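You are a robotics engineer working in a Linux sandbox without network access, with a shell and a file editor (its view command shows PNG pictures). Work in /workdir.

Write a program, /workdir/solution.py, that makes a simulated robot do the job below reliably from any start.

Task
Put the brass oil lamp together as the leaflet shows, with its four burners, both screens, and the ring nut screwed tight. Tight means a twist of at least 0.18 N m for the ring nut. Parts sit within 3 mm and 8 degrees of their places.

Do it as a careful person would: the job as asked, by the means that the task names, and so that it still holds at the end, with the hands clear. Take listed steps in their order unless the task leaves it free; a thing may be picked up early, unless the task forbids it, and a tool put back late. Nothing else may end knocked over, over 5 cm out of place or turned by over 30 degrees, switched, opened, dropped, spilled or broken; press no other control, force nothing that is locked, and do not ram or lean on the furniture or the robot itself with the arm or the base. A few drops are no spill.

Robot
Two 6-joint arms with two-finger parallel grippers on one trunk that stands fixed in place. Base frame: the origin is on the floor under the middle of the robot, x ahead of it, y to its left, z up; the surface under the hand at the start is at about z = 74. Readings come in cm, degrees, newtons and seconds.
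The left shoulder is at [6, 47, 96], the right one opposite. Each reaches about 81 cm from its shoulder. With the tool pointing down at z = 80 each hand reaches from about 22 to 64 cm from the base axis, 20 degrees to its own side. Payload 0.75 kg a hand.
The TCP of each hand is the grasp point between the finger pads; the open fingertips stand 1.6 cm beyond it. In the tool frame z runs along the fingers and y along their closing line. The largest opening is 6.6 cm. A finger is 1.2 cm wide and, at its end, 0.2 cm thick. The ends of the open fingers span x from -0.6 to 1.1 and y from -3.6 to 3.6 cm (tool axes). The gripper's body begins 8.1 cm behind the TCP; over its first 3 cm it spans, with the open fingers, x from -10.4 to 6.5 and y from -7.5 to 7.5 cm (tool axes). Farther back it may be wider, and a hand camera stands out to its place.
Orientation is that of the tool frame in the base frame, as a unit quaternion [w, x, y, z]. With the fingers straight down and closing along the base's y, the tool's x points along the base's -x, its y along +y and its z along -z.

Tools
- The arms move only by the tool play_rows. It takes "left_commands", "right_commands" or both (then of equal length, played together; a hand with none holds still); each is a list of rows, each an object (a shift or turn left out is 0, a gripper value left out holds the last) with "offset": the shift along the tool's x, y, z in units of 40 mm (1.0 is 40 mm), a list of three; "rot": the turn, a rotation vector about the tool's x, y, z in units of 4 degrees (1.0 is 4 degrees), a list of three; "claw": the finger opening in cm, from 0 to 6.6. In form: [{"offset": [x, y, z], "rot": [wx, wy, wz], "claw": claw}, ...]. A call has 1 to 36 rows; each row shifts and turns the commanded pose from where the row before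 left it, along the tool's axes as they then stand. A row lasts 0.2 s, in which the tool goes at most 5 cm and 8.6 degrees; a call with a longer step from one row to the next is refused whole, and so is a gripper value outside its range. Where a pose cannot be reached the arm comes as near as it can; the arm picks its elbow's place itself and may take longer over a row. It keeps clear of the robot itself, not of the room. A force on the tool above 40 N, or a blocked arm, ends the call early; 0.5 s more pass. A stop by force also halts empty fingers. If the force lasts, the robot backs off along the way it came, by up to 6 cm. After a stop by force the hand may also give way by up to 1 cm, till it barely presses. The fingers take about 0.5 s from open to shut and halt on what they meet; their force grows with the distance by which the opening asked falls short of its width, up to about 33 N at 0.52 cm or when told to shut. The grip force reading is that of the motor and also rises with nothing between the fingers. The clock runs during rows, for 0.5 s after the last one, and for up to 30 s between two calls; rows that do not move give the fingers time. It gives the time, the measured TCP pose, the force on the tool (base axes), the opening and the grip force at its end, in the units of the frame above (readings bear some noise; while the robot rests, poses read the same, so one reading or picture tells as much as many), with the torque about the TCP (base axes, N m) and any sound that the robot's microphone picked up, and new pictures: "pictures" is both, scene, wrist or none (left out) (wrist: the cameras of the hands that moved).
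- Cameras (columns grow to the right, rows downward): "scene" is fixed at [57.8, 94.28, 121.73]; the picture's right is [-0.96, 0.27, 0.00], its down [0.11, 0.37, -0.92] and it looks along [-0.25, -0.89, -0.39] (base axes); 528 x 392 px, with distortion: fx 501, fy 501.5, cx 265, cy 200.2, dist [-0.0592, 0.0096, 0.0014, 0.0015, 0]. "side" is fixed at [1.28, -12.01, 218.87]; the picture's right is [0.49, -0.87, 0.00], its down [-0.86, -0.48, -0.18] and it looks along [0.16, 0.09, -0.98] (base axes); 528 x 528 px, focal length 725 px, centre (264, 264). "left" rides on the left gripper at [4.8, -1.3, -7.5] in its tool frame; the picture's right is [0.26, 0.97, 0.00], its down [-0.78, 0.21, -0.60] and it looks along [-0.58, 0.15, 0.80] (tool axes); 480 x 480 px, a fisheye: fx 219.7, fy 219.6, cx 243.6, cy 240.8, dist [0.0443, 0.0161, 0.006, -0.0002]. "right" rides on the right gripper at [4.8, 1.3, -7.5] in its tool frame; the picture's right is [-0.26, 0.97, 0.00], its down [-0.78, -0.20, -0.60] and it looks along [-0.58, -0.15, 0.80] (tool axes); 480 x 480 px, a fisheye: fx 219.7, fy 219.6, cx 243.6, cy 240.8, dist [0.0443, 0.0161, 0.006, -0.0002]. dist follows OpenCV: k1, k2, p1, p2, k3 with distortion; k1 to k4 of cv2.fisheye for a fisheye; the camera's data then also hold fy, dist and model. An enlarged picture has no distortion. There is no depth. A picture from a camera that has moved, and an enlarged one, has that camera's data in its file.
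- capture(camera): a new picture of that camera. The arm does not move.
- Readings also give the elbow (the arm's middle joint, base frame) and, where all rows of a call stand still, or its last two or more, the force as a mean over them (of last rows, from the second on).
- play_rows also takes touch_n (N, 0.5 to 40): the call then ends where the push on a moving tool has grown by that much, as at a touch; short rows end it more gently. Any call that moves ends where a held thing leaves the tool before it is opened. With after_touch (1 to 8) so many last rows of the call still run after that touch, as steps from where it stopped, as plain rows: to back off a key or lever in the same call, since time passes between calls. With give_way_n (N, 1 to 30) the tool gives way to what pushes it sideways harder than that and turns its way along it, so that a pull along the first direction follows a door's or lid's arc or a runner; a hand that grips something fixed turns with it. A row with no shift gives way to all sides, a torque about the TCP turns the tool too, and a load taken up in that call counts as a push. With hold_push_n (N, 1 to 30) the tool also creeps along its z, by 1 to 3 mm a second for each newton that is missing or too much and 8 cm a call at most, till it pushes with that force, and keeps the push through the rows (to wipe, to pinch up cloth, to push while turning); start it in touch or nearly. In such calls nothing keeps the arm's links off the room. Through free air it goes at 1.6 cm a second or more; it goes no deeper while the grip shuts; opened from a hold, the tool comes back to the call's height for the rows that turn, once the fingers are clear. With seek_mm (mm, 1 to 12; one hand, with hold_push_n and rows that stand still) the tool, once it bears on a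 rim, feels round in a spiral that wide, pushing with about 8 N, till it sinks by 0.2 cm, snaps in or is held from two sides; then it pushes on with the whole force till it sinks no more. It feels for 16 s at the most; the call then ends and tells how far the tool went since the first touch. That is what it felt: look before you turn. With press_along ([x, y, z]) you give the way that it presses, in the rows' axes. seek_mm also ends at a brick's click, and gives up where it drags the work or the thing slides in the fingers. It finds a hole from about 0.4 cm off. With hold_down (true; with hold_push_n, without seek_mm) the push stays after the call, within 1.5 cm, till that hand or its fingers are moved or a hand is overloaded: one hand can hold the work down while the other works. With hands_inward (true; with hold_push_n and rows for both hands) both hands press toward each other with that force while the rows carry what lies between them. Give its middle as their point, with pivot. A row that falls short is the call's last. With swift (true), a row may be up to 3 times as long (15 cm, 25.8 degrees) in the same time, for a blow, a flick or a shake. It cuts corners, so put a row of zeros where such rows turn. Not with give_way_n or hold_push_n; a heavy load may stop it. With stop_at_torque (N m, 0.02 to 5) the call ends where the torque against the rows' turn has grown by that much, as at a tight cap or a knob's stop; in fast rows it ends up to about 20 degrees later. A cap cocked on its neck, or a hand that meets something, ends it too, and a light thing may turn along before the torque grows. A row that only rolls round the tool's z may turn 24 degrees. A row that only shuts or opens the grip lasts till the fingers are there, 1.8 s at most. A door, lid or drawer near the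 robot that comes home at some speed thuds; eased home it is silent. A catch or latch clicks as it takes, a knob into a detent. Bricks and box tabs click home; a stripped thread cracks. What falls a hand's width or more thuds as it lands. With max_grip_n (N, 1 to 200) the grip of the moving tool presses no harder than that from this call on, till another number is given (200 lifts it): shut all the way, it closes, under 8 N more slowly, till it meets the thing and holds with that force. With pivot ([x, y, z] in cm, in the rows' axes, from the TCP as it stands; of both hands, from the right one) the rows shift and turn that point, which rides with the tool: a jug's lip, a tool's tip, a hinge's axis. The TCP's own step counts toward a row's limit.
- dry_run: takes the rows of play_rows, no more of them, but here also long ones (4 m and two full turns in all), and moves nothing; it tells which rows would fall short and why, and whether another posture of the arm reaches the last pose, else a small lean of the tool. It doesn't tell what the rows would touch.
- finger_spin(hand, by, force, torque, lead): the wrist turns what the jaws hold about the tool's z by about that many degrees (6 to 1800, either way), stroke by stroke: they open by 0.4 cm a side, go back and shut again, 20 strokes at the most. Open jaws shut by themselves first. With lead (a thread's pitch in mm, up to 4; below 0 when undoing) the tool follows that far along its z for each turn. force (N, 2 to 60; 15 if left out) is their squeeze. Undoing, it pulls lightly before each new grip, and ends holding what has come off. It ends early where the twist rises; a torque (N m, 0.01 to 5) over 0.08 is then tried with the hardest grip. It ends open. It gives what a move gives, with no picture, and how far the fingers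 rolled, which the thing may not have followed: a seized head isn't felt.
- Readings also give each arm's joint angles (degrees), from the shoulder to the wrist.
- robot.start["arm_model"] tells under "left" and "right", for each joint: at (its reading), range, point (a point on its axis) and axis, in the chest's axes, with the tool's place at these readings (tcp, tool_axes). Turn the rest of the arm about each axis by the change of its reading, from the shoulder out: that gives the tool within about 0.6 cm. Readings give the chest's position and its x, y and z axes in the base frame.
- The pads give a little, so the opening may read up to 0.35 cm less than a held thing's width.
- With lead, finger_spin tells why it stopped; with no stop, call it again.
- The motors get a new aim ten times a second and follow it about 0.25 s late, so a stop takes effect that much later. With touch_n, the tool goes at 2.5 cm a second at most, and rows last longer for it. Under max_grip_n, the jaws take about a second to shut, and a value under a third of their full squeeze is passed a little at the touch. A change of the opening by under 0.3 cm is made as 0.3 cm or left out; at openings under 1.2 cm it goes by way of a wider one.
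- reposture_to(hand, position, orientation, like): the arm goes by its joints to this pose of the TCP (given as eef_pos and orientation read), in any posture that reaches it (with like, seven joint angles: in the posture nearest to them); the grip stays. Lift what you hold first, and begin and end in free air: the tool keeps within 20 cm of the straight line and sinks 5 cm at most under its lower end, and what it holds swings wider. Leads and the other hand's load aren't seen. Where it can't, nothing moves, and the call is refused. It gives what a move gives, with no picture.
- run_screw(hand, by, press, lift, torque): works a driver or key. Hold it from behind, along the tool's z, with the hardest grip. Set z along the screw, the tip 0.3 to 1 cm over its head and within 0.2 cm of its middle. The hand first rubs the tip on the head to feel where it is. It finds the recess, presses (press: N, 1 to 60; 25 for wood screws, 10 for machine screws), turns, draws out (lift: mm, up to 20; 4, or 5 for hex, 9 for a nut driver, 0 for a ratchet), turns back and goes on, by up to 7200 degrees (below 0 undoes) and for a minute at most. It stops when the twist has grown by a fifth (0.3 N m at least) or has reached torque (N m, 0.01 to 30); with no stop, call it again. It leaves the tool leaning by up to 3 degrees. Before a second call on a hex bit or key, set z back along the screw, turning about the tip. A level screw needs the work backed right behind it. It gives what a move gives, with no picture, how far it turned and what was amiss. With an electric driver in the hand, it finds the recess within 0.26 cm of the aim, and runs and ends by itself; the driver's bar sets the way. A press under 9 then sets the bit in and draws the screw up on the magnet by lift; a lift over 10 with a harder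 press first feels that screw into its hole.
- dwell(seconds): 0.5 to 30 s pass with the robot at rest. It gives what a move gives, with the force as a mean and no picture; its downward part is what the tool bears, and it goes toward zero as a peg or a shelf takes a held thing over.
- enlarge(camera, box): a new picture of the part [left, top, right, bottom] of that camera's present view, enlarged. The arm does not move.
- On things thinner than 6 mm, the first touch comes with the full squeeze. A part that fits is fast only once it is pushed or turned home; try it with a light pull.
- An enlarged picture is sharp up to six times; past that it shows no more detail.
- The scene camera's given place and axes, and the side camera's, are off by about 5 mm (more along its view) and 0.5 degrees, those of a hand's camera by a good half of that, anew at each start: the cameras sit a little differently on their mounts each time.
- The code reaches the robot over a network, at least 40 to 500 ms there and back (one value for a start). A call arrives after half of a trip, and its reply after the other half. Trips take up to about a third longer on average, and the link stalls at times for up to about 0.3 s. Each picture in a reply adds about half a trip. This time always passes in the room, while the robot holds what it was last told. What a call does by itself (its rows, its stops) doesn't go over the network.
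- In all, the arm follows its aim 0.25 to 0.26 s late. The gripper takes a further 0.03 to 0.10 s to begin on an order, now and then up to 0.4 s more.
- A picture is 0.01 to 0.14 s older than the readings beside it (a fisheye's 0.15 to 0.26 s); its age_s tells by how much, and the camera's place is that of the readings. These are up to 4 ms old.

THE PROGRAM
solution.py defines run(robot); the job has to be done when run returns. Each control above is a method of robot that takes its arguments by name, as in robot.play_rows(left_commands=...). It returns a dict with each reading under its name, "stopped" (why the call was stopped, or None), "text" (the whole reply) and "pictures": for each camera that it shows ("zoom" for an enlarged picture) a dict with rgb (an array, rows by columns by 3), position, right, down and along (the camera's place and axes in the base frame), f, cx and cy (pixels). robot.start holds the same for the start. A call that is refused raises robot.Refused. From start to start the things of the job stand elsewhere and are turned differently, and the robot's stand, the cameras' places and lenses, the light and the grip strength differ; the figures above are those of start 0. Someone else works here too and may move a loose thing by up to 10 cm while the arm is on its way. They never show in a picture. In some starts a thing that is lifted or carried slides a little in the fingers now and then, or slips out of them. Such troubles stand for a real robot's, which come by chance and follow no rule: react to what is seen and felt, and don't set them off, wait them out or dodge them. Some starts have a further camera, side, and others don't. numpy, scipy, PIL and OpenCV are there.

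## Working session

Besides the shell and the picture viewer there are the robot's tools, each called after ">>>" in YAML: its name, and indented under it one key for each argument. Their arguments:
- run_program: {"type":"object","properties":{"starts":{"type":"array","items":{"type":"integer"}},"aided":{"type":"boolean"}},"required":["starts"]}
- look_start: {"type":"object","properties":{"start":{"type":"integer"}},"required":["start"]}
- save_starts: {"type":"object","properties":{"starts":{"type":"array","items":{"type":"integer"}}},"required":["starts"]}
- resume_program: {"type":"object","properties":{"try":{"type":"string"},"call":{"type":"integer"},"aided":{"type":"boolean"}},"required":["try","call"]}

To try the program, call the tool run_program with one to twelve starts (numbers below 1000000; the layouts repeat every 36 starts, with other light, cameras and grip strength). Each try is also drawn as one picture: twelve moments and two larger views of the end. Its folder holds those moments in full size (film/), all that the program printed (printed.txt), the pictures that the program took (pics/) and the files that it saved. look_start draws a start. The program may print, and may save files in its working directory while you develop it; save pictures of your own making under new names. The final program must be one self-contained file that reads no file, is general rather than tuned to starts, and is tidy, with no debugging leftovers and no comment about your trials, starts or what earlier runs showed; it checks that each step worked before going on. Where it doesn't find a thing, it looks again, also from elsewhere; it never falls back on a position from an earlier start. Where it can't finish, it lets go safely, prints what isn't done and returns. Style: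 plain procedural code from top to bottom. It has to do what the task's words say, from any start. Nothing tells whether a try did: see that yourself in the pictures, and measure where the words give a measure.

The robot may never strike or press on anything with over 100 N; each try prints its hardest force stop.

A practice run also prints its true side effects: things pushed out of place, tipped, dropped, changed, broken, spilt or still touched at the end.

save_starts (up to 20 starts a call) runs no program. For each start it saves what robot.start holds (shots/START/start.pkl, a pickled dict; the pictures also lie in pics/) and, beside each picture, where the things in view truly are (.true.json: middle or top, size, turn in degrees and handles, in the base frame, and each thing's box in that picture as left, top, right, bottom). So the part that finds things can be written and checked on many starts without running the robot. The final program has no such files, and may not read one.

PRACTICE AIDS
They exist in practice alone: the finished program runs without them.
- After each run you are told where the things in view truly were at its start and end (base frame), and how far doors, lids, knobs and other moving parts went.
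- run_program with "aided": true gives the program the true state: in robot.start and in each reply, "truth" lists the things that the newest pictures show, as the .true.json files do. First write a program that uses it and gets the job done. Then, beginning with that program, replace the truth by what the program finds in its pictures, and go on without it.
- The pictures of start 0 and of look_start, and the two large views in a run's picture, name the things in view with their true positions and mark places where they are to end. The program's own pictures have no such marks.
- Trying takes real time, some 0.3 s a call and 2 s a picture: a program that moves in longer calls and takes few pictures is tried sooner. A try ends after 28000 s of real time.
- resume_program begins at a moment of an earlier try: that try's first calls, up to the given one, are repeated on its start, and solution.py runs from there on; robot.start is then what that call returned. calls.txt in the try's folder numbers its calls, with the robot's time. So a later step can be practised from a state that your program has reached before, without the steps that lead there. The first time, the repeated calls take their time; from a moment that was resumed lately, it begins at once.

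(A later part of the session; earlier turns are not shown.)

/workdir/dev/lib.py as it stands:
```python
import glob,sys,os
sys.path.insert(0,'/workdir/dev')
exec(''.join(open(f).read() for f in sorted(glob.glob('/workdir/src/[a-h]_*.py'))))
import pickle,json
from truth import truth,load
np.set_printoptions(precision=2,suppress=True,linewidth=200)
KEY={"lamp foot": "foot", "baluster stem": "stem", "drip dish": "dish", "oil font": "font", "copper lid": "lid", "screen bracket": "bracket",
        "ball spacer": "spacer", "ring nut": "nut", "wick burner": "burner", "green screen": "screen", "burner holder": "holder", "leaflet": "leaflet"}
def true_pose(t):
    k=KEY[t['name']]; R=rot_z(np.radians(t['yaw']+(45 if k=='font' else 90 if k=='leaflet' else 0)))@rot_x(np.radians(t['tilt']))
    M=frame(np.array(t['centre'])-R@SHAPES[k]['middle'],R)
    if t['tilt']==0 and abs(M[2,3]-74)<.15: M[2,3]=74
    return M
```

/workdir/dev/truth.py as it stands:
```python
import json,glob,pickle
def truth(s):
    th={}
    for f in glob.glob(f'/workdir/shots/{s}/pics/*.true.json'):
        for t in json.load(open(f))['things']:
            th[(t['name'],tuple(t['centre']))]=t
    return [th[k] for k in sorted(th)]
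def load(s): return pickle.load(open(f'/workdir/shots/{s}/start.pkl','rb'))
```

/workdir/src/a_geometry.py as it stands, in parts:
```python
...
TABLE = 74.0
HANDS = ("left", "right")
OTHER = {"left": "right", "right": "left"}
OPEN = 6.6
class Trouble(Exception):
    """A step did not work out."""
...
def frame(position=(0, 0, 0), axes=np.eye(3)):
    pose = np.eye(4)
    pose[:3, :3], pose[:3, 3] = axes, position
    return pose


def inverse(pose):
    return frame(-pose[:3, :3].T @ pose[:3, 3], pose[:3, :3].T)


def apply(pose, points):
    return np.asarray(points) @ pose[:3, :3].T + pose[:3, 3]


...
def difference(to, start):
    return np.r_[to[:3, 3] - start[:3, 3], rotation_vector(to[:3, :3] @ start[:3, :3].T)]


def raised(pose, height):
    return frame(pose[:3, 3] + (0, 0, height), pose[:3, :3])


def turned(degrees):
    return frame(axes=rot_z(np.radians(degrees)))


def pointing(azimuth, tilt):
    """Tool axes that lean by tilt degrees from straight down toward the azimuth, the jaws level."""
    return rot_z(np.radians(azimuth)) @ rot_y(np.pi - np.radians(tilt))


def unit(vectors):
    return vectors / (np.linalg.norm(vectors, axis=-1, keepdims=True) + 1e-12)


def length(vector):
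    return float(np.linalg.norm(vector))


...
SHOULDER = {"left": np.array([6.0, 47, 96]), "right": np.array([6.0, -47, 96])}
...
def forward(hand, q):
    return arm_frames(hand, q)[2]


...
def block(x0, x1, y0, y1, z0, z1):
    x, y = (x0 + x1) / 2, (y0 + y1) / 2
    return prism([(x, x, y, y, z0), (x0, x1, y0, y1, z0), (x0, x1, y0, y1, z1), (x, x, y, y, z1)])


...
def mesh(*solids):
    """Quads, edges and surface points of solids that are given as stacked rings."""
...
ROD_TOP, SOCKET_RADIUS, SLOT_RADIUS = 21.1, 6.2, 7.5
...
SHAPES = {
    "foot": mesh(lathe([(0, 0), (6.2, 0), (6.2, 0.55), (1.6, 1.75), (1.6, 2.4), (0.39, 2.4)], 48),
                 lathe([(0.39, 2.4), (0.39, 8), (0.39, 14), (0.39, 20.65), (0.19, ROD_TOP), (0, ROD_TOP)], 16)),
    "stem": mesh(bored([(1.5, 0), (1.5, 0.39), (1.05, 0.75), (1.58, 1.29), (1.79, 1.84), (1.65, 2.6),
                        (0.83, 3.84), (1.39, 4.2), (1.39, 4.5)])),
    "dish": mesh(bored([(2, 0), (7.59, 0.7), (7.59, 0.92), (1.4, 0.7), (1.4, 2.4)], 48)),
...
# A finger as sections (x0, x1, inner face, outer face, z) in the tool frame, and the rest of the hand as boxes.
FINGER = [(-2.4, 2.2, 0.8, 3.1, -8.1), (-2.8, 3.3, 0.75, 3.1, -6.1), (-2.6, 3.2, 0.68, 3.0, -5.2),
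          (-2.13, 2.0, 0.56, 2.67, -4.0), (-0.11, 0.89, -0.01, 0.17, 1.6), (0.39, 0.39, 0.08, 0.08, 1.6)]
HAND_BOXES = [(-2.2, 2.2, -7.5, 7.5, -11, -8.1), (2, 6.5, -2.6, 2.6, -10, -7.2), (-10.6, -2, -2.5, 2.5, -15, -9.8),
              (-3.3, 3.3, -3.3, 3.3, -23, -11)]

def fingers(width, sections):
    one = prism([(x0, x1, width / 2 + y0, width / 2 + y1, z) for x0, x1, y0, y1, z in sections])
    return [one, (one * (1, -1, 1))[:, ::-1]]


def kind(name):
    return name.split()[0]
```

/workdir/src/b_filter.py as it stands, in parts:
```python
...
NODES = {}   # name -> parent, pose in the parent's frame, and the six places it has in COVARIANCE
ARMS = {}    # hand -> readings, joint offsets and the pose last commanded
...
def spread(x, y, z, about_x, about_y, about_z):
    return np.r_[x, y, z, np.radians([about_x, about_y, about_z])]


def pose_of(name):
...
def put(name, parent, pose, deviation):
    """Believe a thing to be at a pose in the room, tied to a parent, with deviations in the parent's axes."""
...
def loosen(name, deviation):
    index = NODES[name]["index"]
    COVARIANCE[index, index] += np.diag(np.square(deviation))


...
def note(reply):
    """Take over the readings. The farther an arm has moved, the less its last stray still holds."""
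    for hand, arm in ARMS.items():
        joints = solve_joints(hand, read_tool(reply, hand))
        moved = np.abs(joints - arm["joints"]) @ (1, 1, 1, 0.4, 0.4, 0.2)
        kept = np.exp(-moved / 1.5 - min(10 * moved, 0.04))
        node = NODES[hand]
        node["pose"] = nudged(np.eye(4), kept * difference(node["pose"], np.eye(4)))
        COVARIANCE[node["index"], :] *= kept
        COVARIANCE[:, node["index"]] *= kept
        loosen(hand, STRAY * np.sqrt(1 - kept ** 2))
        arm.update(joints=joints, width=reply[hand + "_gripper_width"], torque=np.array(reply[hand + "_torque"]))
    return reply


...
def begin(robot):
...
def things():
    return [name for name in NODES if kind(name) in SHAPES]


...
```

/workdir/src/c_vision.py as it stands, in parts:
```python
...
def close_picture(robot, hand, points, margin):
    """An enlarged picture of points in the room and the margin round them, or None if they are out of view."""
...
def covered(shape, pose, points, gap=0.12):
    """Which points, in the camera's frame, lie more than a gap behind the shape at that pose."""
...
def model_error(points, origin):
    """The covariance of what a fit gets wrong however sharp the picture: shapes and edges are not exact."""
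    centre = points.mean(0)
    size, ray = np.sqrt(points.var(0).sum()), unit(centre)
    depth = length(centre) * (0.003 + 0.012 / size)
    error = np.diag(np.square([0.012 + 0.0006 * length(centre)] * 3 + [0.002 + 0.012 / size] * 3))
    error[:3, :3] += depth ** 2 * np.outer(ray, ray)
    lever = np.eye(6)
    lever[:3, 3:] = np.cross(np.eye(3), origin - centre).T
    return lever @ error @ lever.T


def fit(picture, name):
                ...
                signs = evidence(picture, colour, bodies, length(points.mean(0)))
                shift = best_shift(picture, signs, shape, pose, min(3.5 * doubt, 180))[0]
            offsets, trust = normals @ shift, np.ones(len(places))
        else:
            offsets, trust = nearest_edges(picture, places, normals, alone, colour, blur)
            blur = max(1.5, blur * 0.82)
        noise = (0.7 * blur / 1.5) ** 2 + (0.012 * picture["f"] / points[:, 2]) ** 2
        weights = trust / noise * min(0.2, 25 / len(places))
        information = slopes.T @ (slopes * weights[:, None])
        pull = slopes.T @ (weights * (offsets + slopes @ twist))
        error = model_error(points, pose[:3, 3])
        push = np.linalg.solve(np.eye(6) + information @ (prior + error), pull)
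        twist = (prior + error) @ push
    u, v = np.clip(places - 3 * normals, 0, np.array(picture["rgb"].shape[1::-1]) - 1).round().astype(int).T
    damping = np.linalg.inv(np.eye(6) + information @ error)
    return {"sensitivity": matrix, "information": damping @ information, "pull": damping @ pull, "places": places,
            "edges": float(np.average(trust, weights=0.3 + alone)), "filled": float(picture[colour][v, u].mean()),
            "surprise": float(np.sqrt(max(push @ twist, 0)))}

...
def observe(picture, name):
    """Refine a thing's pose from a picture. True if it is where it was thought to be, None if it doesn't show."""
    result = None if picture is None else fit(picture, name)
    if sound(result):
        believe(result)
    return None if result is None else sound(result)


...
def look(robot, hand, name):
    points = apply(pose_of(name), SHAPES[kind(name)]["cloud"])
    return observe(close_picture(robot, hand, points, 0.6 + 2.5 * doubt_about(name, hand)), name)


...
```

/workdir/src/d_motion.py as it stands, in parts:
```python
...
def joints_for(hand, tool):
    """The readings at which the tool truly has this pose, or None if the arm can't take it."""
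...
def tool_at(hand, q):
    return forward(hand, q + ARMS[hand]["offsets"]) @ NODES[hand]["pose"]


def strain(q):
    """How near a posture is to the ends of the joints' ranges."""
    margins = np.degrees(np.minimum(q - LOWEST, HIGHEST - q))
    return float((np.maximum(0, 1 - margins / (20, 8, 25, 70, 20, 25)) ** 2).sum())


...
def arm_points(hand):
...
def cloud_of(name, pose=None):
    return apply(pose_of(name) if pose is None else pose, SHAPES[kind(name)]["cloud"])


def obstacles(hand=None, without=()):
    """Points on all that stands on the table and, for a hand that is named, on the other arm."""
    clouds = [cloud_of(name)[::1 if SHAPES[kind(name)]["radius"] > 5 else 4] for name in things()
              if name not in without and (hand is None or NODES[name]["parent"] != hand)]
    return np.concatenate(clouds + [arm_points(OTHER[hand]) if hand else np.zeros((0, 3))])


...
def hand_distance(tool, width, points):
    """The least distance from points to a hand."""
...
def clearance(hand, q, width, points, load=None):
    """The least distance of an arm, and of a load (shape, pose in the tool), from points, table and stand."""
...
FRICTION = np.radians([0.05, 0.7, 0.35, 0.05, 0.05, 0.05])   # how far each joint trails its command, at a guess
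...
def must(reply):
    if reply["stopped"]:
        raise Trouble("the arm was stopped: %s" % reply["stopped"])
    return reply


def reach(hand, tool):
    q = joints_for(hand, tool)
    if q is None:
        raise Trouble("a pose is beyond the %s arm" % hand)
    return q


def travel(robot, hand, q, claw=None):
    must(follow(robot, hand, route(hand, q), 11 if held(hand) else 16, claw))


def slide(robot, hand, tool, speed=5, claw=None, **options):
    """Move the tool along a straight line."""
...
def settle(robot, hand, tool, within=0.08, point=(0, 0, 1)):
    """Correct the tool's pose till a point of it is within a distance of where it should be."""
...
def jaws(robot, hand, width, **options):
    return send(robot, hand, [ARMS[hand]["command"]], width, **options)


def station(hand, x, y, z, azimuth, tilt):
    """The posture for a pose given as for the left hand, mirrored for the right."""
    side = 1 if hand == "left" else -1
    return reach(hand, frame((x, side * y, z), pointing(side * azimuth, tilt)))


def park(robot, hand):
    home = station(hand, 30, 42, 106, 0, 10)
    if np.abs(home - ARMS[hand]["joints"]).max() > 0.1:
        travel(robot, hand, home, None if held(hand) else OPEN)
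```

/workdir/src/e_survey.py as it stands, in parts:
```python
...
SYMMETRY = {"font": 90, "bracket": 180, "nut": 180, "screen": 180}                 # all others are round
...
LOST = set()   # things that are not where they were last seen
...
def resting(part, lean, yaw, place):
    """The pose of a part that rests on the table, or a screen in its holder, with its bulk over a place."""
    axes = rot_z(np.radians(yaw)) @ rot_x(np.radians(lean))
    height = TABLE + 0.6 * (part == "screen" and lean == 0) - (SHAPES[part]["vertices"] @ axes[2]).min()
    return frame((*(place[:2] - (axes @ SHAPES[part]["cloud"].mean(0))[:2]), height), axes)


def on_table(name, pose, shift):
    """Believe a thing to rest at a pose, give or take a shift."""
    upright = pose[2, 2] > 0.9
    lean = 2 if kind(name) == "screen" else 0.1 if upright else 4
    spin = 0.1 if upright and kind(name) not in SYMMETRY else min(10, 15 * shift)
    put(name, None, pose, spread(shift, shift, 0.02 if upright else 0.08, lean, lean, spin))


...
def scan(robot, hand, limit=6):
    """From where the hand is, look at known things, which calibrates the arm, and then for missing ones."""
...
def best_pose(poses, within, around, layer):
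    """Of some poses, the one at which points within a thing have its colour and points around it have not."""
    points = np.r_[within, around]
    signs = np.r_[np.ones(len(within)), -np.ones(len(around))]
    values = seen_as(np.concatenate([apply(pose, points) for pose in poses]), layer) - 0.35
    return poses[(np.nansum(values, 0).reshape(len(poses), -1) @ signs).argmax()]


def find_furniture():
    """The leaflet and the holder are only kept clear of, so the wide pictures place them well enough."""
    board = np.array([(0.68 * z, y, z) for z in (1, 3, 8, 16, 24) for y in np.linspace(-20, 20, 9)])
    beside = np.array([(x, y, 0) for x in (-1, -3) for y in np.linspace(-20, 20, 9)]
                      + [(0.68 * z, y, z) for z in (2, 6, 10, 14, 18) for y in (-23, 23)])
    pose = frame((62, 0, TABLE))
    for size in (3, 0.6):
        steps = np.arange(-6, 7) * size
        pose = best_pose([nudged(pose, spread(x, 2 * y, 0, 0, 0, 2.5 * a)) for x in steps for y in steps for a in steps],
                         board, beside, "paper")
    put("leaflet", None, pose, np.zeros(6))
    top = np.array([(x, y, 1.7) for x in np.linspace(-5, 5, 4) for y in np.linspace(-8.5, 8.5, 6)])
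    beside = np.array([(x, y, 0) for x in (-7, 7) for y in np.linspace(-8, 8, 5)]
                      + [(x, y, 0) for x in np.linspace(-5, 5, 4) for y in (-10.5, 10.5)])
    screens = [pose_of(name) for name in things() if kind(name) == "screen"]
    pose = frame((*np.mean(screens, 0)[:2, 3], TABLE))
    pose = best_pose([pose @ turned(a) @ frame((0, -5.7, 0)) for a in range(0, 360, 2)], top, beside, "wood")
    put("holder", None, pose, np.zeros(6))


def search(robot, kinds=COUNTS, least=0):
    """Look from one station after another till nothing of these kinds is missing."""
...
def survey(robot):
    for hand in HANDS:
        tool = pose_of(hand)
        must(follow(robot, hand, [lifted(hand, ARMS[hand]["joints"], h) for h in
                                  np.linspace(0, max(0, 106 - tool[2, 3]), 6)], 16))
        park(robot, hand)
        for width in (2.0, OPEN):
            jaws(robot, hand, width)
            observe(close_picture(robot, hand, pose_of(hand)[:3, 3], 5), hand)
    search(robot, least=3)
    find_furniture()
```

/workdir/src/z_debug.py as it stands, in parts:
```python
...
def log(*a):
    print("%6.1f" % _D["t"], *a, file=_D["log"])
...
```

View /workdir/dev/g.png

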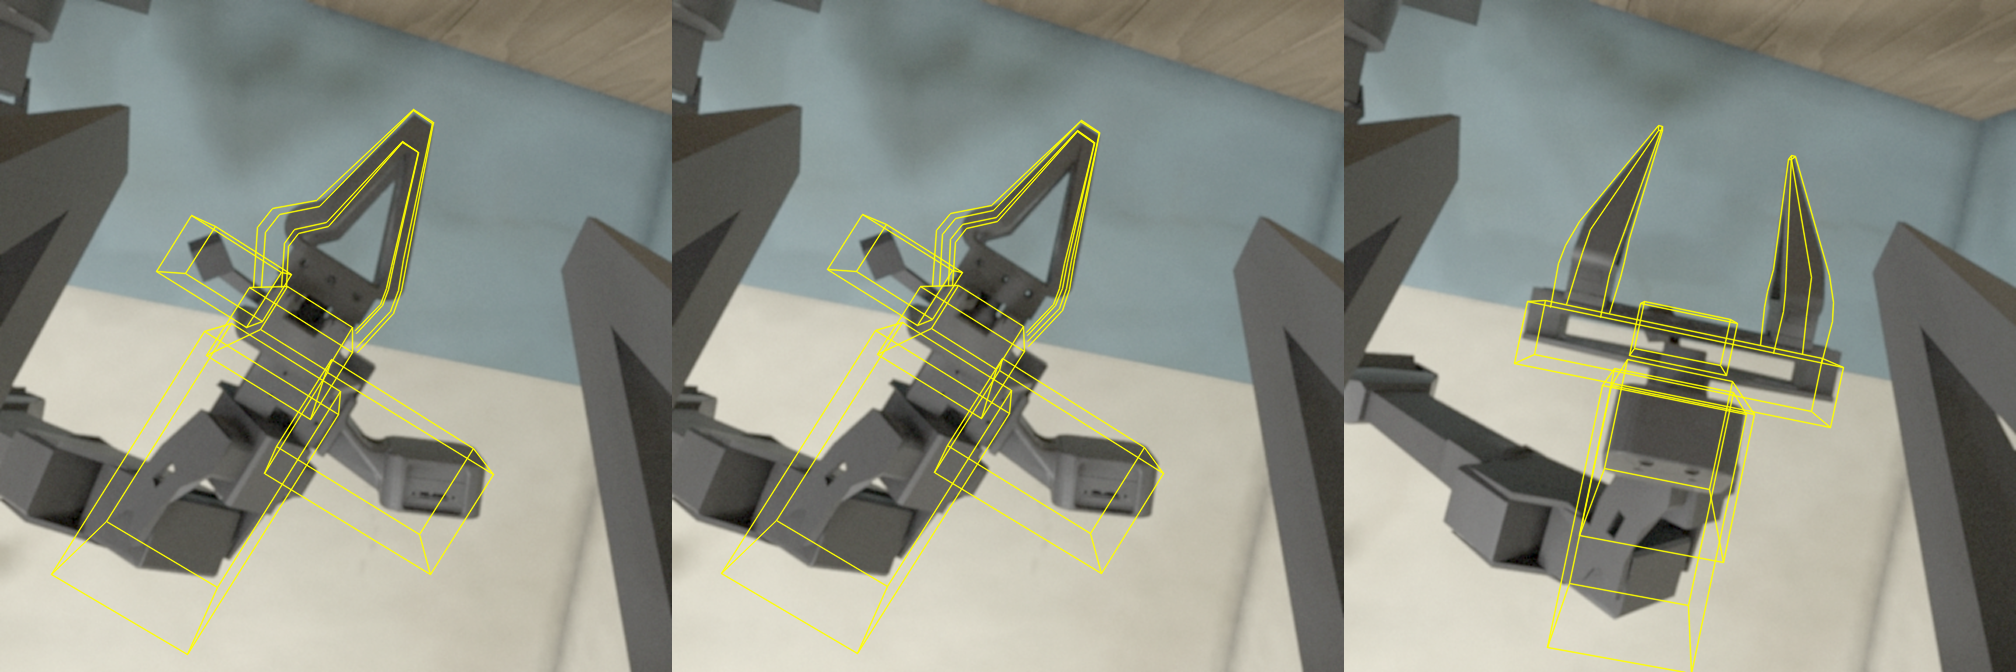

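```bash
cd /workdir/src; python - <<'E'
p='a_geometry.py'; s=open(p).read()
a=s.index('HAND_BOXES = '); b=s.index('def fingers(')
s=s[:a]+'''HAND_BOXES = [(-2.2, 2.2, -7.5, 7.5, -11, -8.1), (2, 6.5, -2.5, 2.5, -10, -7.3), (-10.2, -2, -2.4, 2.4, -11, -9.3),
              (-11.5, -2, -2.4, 2.4, -15, -11), (-3.8, 3.3, -3.3, 3.3, -23, -8.5)]


'''+s[b:]
s=s.replace('''FINGER = [(-2.4, 2.2, 0.8, 3.1, -8.1), (-2.8, 3.3, 0.75, 3.1, -6.1), (-2.6, 3.2, 0.68, 3.0, -5.2),
''','''FINGER = [(-2.4, 2.2, 0.8, 2.9, -8.1), (-2.7, 3.1, 0.75, 2.9, -6.1), (-2.5, 3.0, 0.68, 2.9, -5.3),
''')
s=s.replace('''def unit(vectors):''','''def heading(vector):
    return np.degrees(np.arctan2(vector[1], vector[0]))


def angle_between(a, b):
    return np.degrees(np.arccos(np.clip(unit(a) @ unit(b), -1, 1)))


def unit(vectors):''')
open(p,'w').write(s)

p='c_vision.py'; s=open(p).read()
s=s.replace('''    size, ray = np.sqrt(points.var(0).sum()), unit(centre)
    depth = length(centre) * (0.003 + 0.012 / size)
    error = np.diag(np.square([0.012 + 0.0006 * length(centre)] * 3 + [0.002 + 0.012 / size] * 3))
    error[:3, :3] += depth ** 2 * np.outer(ray, ray)
''','''    error = np.diag(np.square([0.012 + 0.0006 * length(centre)] * 3 + [0.002 + 0.012 / length(points.std(0))] * 3))
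    error[:3, :3] += 0.004 ** 2 * np.outer(centre, centre)
''')
s=s.replace('''        information = slopes.T @ (slopes * weights[:, None])
        pull = slopes.T @ (weights * (offsets + slopes @ twist))
''','''        swell = 0.3 + 0.015 * picture["f"] / points[:, 2]   # the whole outline may lie that much farther out
        weighed = slopes * weights[:, None]
        weighed -= np.outer(weights * swell, swell @ weighed) / (1 + weights @ swell ** 2)
        information, pull = weighed.T @ slopes, weighed.T @ (offsets + slopes @ twist)
''')
open(p,'w').write(s)

p='d_motion.py'; s=open(p).read()
s=s.replace('''def station(hand''','''def take_command(robot, hand):
    """Rows only ever say 'so much farther', so tell the arm once where it is to be."""
    arm = ARMS[hand]
    tool = forward(hand, arm["joints"])
    x, y, z, w = Rotation.from_matrix(tool[:3, :3]).as_quat()
    note(robot.reposture_to(hand=hand, position=tool[:3, 3].tolist(), orientation=[w, x, y, z], like=arm["angles"]))
    arm.update(command=tool, sense=np.zeros(6), lag=np.array([-FRICTION, FRICTION]))


def station(hand''')
s+='''

def make_way(robot, hand, q):
    """Park the other arm if it is near this one's way."""
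    others = arm_points(OTHER[hand])
    if any(hand_distance(tool_at(hand, between), OPEN, others) < 4 for between in np.linspace(ARMS[hand]["joints"], q, 9)):
        park(robot, OTHER[hand])
'''
open(p,'w').write(s)
p='b_filter.py'; s=open(p).read()
s=s.replace('''arm.update(joints=joints, width=reply[hand + "_gripper_width"], torque=np.array(reply[hand + "_torque"]))''','''arm.update(joints=joints, width=reply[hand + "_gripper_width"], angles=list(reply[hand + "_joint angles"]))''')
open(p,'w').write(s)
p='e_survey.py'; s=open(p).read()
s=s.replace('''        park(robot, hand)
        for width in''','''        park(robot, hand)
        take_command(robot, hand)
        for width in''')
open(p,'w').write(s)
E
python - <<'E'
import pickle; print([k for k in pickle.load(open('/workdir/shots/0/start.pkl','rb'))])
E
cat > f_plan.py <<'E'


# ---------------------------------------------------------------- choosing grips and places

PAD = np.array([0.39, 0, 1.1])   # the middle between the pads, in the tool frame
# For each part: the height on its axis at which it is gripped, its width there, and the tilt of the tool that suits it.
GRIPS = {"foot": (18, 0.78, 30), "stem": (1.9, 3.58, 55), "dish": (1.7, 2.8, 50), "font": (4.0, 4.4, 35),
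         "lid": (0.95, 4.8, 30), "bracket": (1.0, 2.4, 30), "spacer": (1.45, 2.78, 35), "burner": (2.0, 1.6, 30),
         "screen": (4.6, 0.4, 20), "nut": (3.9, 4.23, 0)}
SEATS = {"stem": 2.4, "dish": 6.9, "font": 9.3, "lid": 13.5, "bracket": 15.3, "spacer": 16.8, "nut": 19.5}
YAWS = range(0, 360, 15)


def upright(name):
    return pose_of(name)[2, 2] > 0.9


def opening(name):
    return min(OPEN, GRIPS[kind(name)][1] + 2)


def grips(name):
    """Poses of the tool, its jaws level, that take a part, each with what speaks against it."""
    part, (height, _, best) = pose_of(name), GRIPS[kind(name)]
    tilts, askew = range(-45, 70, 5), [0]
    if not upright(name):
        along, best = heading(part[:3, 2]), None
    elif kind(name) in ("screen", "nut"):
        along = heading(part[:3, 1])
    elif kind(name) == "bracket":
        along, askew = heading(part[:3, 0]), [-30, -15, 0, 15, 30]
    else:
        along, tilts, askew = 0, range(0, 70, 5), [0]
    for azimuth in (0, 180) if tilts[0] else YAWS:
        for turn in askew:
            for tilt in tilts:
                axes = pointing(along + azimuth + turn, tilt)
                cost = (turn / 30) ** 2 + (0 if best is None else ((tilt - best) / 30) ** 2)
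                yield cost, frame(apply(part, (0, 0, height)) - axes @ PAD, axes)


def posture_cost(hand, tool, rise):
    """How strained the arm is at a pose and some way above it."""
    postures = [joints_for(hand, raised(tool, height)) for height in (0, rise)]
    if postures[0] is None or postures[1] is None or np.abs(postures[0] - postures[1]).max() > 1.2:
        return np.inf
    return 2 * sum(strain(q) for q in postures)


def crowding(hand, tool, width, points, least=0.6):
    gaps = np.array([hand_distance(tool, width, points), clearance(hand, joints_for(hand, tool), width, points)])
    return np.inf if gaps.min() < least else float((np.maximum(0, 2.5 - gaps) ** 2).sum() / 2)


def around(name, part):
    """What a hand has to keep clear of when it holds a part at a pose: not what lies just under the part."""
    points, (height, width, _) = obstacles(without=[name]), GRIPS[kind(name)]
    offsets = points - apply(part, (0, 0, height))
    return points[(np.hypot(offsets[:, 0], offsets[:, 1]) > width / 2 + 2.5) | (offsets[:, 2] > -0.6)]


def goal_pose(goal):
    return pose_of(goal["parent"]) @ goal["pose"]


def best_goal(name, hand, grip, goals, memory):
    """The cost and the goal at which a part with this pose in the tool is put most easily."""
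    ranked, best = [], (np.inf, None)
    for goal in goals:
        tool = goal_pose(goal) @ inverse(grip)
        key = (hand, (np.round(tool * 50) + 0.0).tobytes())
        if key not in memory:
            memory[key] = [posture_cost(hand, tool, goal["rise"] + 3), None]
        ranked.append((goal["cost"] + memory[key][0], key, tool, goal))
    for cost, key, tool, goal in sorted(ranked, key=lambda entry: entry[0]):
        if cost >= best[0]:
            break
        if memory[key][1] is None:
            place = goal_pose(goal)[:3, 3].round(1).tobytes()
            if place not in memory:
                memory[place] = around(name, goal_pose(goal))
            memory[key][1] = crowding(hand, tool, GRIPS[kind(name)][1] + 0.8, memory[place])
        best = min(best, (cost + memory[key][1], goal), key=lambda entry: entry[0])
    return best


def plan(name, goals):
    """The hand and the part's pose in its tool with which the part gets to one of the goals most easily."""
    points, part, memory, best = around(name, pose_of(name)), pose_of(name), {}, (np.inf, None, None)
    ranked = [(cost + posture_cost(hand, tool, 7), hand, tool) for cost, tool in grips(name) for hand in HANDS]
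    for cost, hand, tool in sorted(ranked, key=lambda entry: entry[0]):
        if cost >= best[0]:
            break
        cost += crowding(hand, tool, opening(name), points)
        if cost < best[0]:
            grip = inverse(tool) @ part
            best = min(best, (cost + best_goal(name, hand, grip, goals, memory)[0], hand, grip), key=lambda e: e[0])
    return best


def goal(parent, pose, rise, cost=0.0):
    """A pose in the parent's frame that a part reaches by coming straight down from a rise above it."""
    return {"parent": parent, "pose": pose, "rise": rise, "cost": cost}


def seats(name):
    """Where a part belongs on the lamp."""
    part = kind(name)
    if part in ("burner", "screen"):
        parent, count, place, yaws = (("font", 4, (SOCKET_RADIUS, 0, 2.0), YAWS) if part == "burner" else
                                      ("bracket", 2, (SLOT_RADIUS, 0, 0.3), (0, 180)))
        taken = [NODES[other]["pose"][:3, 3] for other in things() if NODES[other]["parent"] == parent and other != name]
        holes = [turned(360 * k / count) @ frame(place) for k in range(count)]
        return [goal(parent, hole @ turned(yaw), 1.1) for hole in holes for yaw in yaws
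                if all(length(hole[:3, 3] - other) > 2 for other in taken)]
    # The screens are set most easily if the bracket lies square to the way from the shoulder that is nearer to them.
    foot = pose_of("foot")
    shoulder = SHOULDER["left" if pose_of("screen 1")[1, 3] > 0 else "right"]
    square = heading(foot[:3, 3] - shoulder) + 90 - heading(foot[:3, 0])
    if part == "font":
        choices = [(yaw, 1 + np.cos(np.radians(4 * (yaw - square)))) for yaw in YAWS]
    elif part == "bracket":
        yaws = heading(NODES["font"]["pose"][:3, 0]) + np.arange(45, 360, 90)
        choices = [(yaw, 1 - np.cos(np.radians(2 * (yaw - square)))) for yaw in yaws]
    else:
        choices = [(yaw, 0) for yaw in YAWS]
    return [goal("foot", raised(turned(yaw), SEATS[part]), ROD_TOP - SEATS[part], cost) for yaw, cost in choices]


def free_places(name, radius):
    """Places on the table with room for a radius, each with its room to spare and its distances from the shoulders."""
    places = np.array([(x, y) for x in np.arange(24, 56, 1.5) for y in np.arange(-36, 37, 1.5)])
    points = obstacles(without=[name])
    room = np.array([np.hypot(*(points[:, :2] - place).T).min() for place in places]) - radius
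    nearby = np.array([on_top(np.c_[place + (radius + 1) * unit(np.array([(-1, 0), (-1, 0.6), (-1, -0.6)])), [TABLE] * 3])
                       for place in places])
    reaches = np.array([np.hypot(*(places - SHOULDER[hand][:2]).T) for hand in HANDS]).T
    usable = (room > 1.2) & nearby
    return places[usable], room[usable], reaches[usable]
E
```

```text
['stopped', 'text', 't', 'left_eef_pos', 'left_orientation', 'left_wrist_force', 'left_torque', 'left_gripper_width', 'left_gripper_force', 'left_joint angles', 'left_elbow', 'right_eef_pos', 'right_orientation', 'right_wrist_force', 'right_torque', 'right_gripper_width', 'right_gripper_force', 'right_joint angles', 'right_elbow', 'chest position', 'chest axes', 'pictures', 'arm_model']
```

```bash
cd /workdir/src; python - <<'E'
p='f_plan.py'; s=open(p).read()
a=s.index('def free_places')
s=s[:a]+'''def free_places(name, radius):
    """Places on the table with room for a radius, the room to spare at each, and its distances from the shoulders."""
    places = np.array([(x, y, TABLE) for x in np.arange(24, 56, 1.5) for y in np.arange(-36, 37, 1.5)])
    places = np.r_[places, [(*pose_of(name)[:2, 3], TABLE)]]
    points = obstacles(without=[name])
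    room = np.array([np.hypot(*(points - place)[:, :2].T).min() for place in places]) - radius
    room[apply(inverse(pose_of("table")), places)[:, 0] < radius + 1] = -1
    return places, room, np.array([np.hypot(*(places - SHOULDER[hand])[:, :2].T) for hand in HANDS])


def lamp_sites():
    """Where to build the lamp: both arms have to reach it, and one from straight above. Empty if it stands well."""
    places, room, reaches = free_places("foot", 6.2)
    costs = (np.maximum(0, [(8 - room) / 2.5, (reaches.min(0) - 50) / 1.2, (reaches.max(0) - 60) / 4,
                            (32 - places[:, 0]) / 3]) ** 2).sum(0) + 100 * (room < 1.2)
    if costs[-1] < costs.min() + 1:
        return []
    return [goal(None, frame(places[i]) @ turned(yaw), 1, costs[i]) for i in np.argsort(costs)[:4] for yaw in YAWS]


def stopovers(name, lean):
    """Places where a part can be put down, to be taken anew from a better side."""
    places, room, reaches = free_places(name, SHAPES[kind(name)]["radius"])
    to_lamp = np.hypot(*(places - pose_of("foot")[:3, 3])[:, :2].T)
    goals = []
    for near, far in (reaches, reaches[::-1]):
        costs = (np.maximum(0, [(7 - room) / 2, (near - 47) / 3, (38 - near) / 3, (far - 64) / 8,
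                                (17 - to_lamp) / 2]) ** 2).sum(0) + 100 * (room < 1.2)
        for i in np.argsort(costs)[:3]:
            goals += [goal(None, resting(kind(name), lean, yaw, places[i]), 1, costs[i]) for yaw in YAWS]
    return goals
'''
s=s.replace('along, tilts, askew = 0, range(0, 70, 5), [0]','along, tilts = 0, range(0, 70, 5)')
open(p,'w').write(s)
p='e_survey.py'; s=open(p).read()
s=s.replace('''    """The leaflet and the holder are only kept clear of, so the wide pictures place them well enough."""
''','''    """The table's near edge, the leaflet and the holder are only kept clear of; wide pictures place them well enough."""
    strip = np.array([(x, y, 0) for x in (0.5, 1.5, 3) for y in np.linspace(-45, 45, 31)])
    put("table", None, best_pose([frame((x, 0, TABLE)) @ turned(a) for x in np.arange(12, 44, 0.7) for a in range(-12, 13)],
                                 strip, strip * (-1, 1, 1), "table"), np.zeros(6))
''')
open(p,'w').write(s)
E
cat > g_handle.py <<'E'


# ---------------------------------------------------------------- taking and putting

SLIDE = spread(0.03, 0.005, 0.03, 0.1, 0.7, 0.1)   # how a part may shift between the pads from one look to the next


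def find_again(robot, hand, name):
    """Look for a part that is not where it was: from here, and then from elsewhere."""
    LOST.add(name)
    scan(robot, hand)
    if name in LOST:
        search(robot, [kind(name)])


def pick(robot, name, goals):
    """Take a part with a grip that suits one of the goals, and lift it. Gives the hand."""
    for _ in range(4):
        _, hand, grip = plan(name, goals)
        if hand is None:
            raise Trouble("no hand can take the " + name)
        expected = pose_of(name)
        above = reach(hand, raised(expected @ inverse(grip), 7))
        make_way(robot, hand, above)
        travel(robot, hand, above, opening(name))
        on_table(name, pose_of(name), 0.7)
        if not look(robot, hand, name):
            find_again(robot, hand, name)
        elif length(difference(pose_of(name), expected) * (1, 1, 1, 5, 5, 5)) < 1.5:
            break
    else:
        raise Trouble("the %s is never where it was seen" % name)
    for height, within in ((7, 0.3), (2.5, 0.15), (0.6, 0.1)):
        settle(robot, hand, raised(pose_of(name) @ inverse(grip), height), within)
        if height < 7 and look(robot, hand, name) is False:
            raise Trouble("the %s is not between the fingers" % name)
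    settle(robot, hand, pose_of(name) @ inverse(grip), 0.1)
    jaws(robot, hand, 0)
    if abs(ARMS[hand]["width"] + 0.1 - GRIPS[kind(name)][1]) > 0.4:
        raise Trouble("the grip on the %s is amiss" % name)
    centred = inverse(pose_of(hand)) @ pose_of(name)
    centred[1, 3] = 0
    put(name, hand, pose_of(hand) @ centred, spread(0.15, 0.04, 0.15, 0.8, 3, 3 if kind(name) in SYMMETRY else 0.8))
    must(slide(robot, hand, raised(pose_of(hand), 4), 4))
    check_grip(robot, hand, name)
    return hand


def check_grip(robot, hand, name):
    """Measure how a part sits in the fingers."""
    for scale in (1, 6, 20):
        if ARMS[hand]["width"] < GRIPS[kind(name)][1] * 0.4:
            break
        loosen(name, scale * SLIDE)
        if look(robot, hand, name):
            return
    raise Trouble("the %s has slipped" % name)


def watch(robot, hand, point, sweep):
    """Bring the free hand's camera to see a point from the side, clear of the poses that the working hand will take."""
    worker, mount = OTHER[hand], NODES["camera " + hand]["pose"]
    sight = heading(point - pose_of("camera " + worker)[:3, 3])
    body = mesh(*fingers(ARMS[worker]["width"], FINGER), *[block(*box) for box in HAND_BOXES])
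    points = np.concatenate([obstacles(hand)] + [apply(tool, body["cloud"]) for tool in sweep])
    hiding = [(SHAPES[kind(name)], pose_of(name)) for name in things()] + [(body, sweep[0])]
    marks = point + np.array([(0, 0, z) for z in (0.1, 0.5, 1.0)])
    ranked, best = [], (np.inf, None)
    for azimuth in YAWS:
        for dip in (10, 25, 40):
            for distance in (19, 24, 30):
                axes, ray = pointing(azimuth, 65 - dip), pointing(azimuth, 90 - dip)[:, 2]
                q = joints_for(hand, frame(point - ray * distance - axes @ mount[:3, 3], axes))
                if q is not None:
                    ranked.append((2 * strain(q) + 5 * np.cos(np.radians(azimuth - sight)) ** 2 + distance / 10
                                   + ((dip - 22) / 30) ** 2 + 0.3 * np.abs(q - ARMS[hand]["joints"]).max(), q))
    for cost, q in sorted(ranked, key=lambda entry: entry[0]):
        if cost >= best[0]:
            break
        view = inverse(tool_at(hand, q) @ mount)
        hidden = np.any([covered(shape, view @ pose, apply(view, marks), 1.7) for shape, pose in hiding], 0).mean()
        cost += 6 * hidden + (4 - min(4, clearance(hand, q, OPEN, points))) ** 2
        best = min(best, (cost, q), key=lambda entry: entry[0])
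    if best[1] is not None:
        travel(robot, hand, best[1], OPEN)


def compare(robot, hand, name, parent, point):
    """With both cameras, measure a held part and what it is to go onto, round a point."""
    loosen(name, SLIDE)
    seen = []
    for eye in (hand, OTHER[hand]):
        near = cloud_of(name)
        near = near[np.linalg.norm(near - apply(pose_of(name), (0, 0, 1)), axis=1) < 4]
        picture = close_picture(robot, eye, np.r_[near, [point, point - (0, 0, 2)]], 1.0)
        seen.append([observe(picture, thing) for thing in (parent, name)])
    return seen


def place(robot, hand, name, goals):
    """Carry the held part to the easiest goal, line it up, lower it and let go."""
    target = best_goal(name, hand, NODES[name]["pose"], goals, {})[1]
    if target is None:
        raise Trouble("the %s can't be put down as it is held" % name)
    parent, rise = target["parent"], target["rise"]

    def aim(height):
        return raised(goal_pose(target), height) @ inverse(NODES[name]["pose"])

    def tip():
        return NODES[name]["pose"][:3, 3]

    above = reach(hand, aim(rise + 3))
    make_way(robot, hand, above)
    travel(robot, hand, above)
    check_grip(robot, hand, name)
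    if parent is not None:
        mouth = raised(goal_pose(target), rise)[:3, 3]
        watch(robot, OTHER[hand], mouth, [aim(rise), aim(rise / 2), aim(0)])
        loosen("foot", spread(0.4, 0.4, 0, 0, 0, 2))
        look(robot, OTHER[hand], "foot")
        compare(robot, hand, name, parent, raised(goal_pose(target), rise)[:3, 3])
        for _ in range(4):
            settle(robot, hand, aim(rise + 0.4), 0.07, tip())
            seen = compare(robot, hand, name, parent, raised(goal_pose(target), rise)[:3, 3])
            off = difference(pose_of(name), raised(goal_pose(target), rise + 0.4))
            log("off", off[:3], np.degrees(off[3:]), seen)
            if length(off[:2]) < 0.1:
                break
        heights = [rise - 0.7] + list(np.linspace(rise - 0.7, 0.1, int(rise / 5) + 2)[1:])
    else:
        heights = [1, 0.1]
    for height in heights:
        r = slide(robot, hand, aim(height), 3, free=False)
        log("down", height, difference(pose_of(hand), aim(height))[:3], r[hand + "_wrist_force"])
        must(r)
        if parent is not None:
            compare(robot, hand, name, parent, pose_of(name)[:3, 3])
            off = difference(pose_of(name), raised(goal_pose(target), height))
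            log("off", off[:3], np.degrees(off[3:]))
    let_go(robot, hand, name, target)


def let_go(robot, hand, name, target):
    jaws(robot, hand, min(OPEN, GRIPS[kind(name)][1] + 1))
    pose = goal_pose(target)
    pose = pose @ turned(heading((inverse(pose) @ pose_of(name))[:3, 0]))
    if target["parent"] is None:
        on_table(name, pose, 0.4)
    else:
        put(name, target["parent"], pose, spread(0.05, 0.05, 0.15, 1, 1, 3 if kind(name) in SYMMETRY else 0.1))
    must(slide(robot, hand, pose_of(hand) @ frame((0, 0, -4))))
    for eye in HANDS if target["parent"] else [hand]:
        look(robot, eye, name)
E
cat > ../dev/p1.py <<'E'
from lib import *
import time
class R: pass
def setup(s):
    r=R(); r.start=load(s); begin(r); n={}
    for t in truth(s):
        k=KEY[t['name']]; n[k]=n.get(k,0)+1
        M=true_pose(t)
        if k=='holder': M=M@turned(0)
        put(k+(' %d'%n[k] if k in('burner','screen') else ''),None,M,np.zeros(6))
    put('table',None,frame((pose_of('dish')[0,3]-13,0,TABLE)),np.zeros(6))
    for h in HANDS: ARMS[h]['joints']=station(h,30,42,106,0,10)
def desc(tool): return "az%4.0f t%3.0f%s"%(heading(tool[:3,2]),angle_between(tool[:3,2],np.array([0,0,-1.])),'F' if tool[2,0]>0.01 else ' ')
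def do(name,goals):
    c,h,g=plan(name,goals)
    if h is None: return None
    c2,t=best_goal(name,h,g,goals,{}); a=desc(pose_of(name)@inverse(g)); put(name,t['parent'],goal_pose(t),np.zeros(6))
    return "%-8s %s %4.1f(%4.1f) %s > %s"%(name,h[0],c,c2,a,desc(goal_pose(t)@inverse(g))),c
if __name__=="__main__":
  for s in map(int,sys.argv[1:]):
    setup(s); t0=time.time(); f0=pose_of('foot')[:2,3]; out=[]
    if 'leaflet' not in NODES: put('leaflet',None,frame((70,0,TABLE)),np.zeros(6))
    g=lamp_sites()
    if g: out.append(do('foot',g) or ('foot FAIL',99))
    for name in ['stem','dish','font','burner 1','burner 2','burner 3','burner 4','lid','bracket','spacer','screen 1','screen 2']:
        r=do(name,seats(name))
        if r is None:
            r2=do(name,stopovers(name,0)); r=do(name,seats(name)); out.append(("VIA "+r2[0],99) if r2 else (name+" via FAIL",99))
        out.append(r or (name+' FAIL',99))
    print(s,'foot',f0,'>',pose_of('foot')[:2,3],'%.0fs'%(time.time()-t0))
    for o,c in out:
        if c>float(os.environ.get('C',0)): print('    ',o)
E
cd ../dev; python p1.py 0 7
```

```text
0 foot [27.6 -0.4] > [27.6 -0.4] 6s
     stem     l  2.8( 0.4) az-135 t 55  > az-146 t 55 
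     dish     l  1.9( 1.1) az-120 t 45  > az-147 t 45 
     font     l  0.1( 0.1) az-165 t 35  > az-102 t 35 
     burner 1 l  0.1( 0.0) az-165 t 30  > az -96 t 30 
     burner 2 l  0.1( 0.0) az-135 t 30  > az  11 t 30 
     burner 3 r  0.1( 0.0) az  90 t 30  > az  91 t 30 
     burner 4 l  0.1( 0.0) az-135 t 30  > az-150 t 30 
     lid      l  1.0( 0.0) az  90 t 25  > az-136 t 25 
     bracket  r  3.2( 1.6) az 177 t 10  > az 136 t 10 
     spacer   r  1.5( 1.0) az -90 t 35  > az  -2 t 35 
     screen 2 r  0.0( 0.0) az   3 t 20  > az  61 t 20 
7 foot [36.5  0. ] > [36.  9.] 11s
     foot     l  1.5( 1.5) az   0 t 30  > az-162 t 30 
     stem     r  0.7( 0.4) az  15 t 55  > az  98 t 55 
     dish     l  1.2( 0.9) az  60 t 50  > az-109 t 50 
     font     l  0.1( 0.1) az  15 t 35  > az -20 t 35 
     burner 1 r  0.1( 0.0) az  90 t 30  > az  91 t 30 
     burner 2 r  0.1( 0.0) az 105 t 30  > az  13 t 30 
     burner 3 r  0.8( 0.5) az  75 t 45  > az  26 t 45 
     burner 4 r  4.7( 1.1) az  45 t 50  > az 108 t 50 
     lid      l  1.0( 0.0) az  45 t 25  > az -47 t 25 
     bracket  r  4.6( 3.6) az -47 t 30  > az  60 t 30 
     spacer   r  1.5( 1.1) az 105 t 35  > az  84 t 35 
     screen 1 r  2.1( 1.2) az   0 t 45  > az 150 t 45 
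     VIA screen 2 r  4.4( 4.4) az   0 t 20  > az 135 t 20 
     screen 2 l  1.2( 0.0) az -45 t  5  > az -30 t  5 
```

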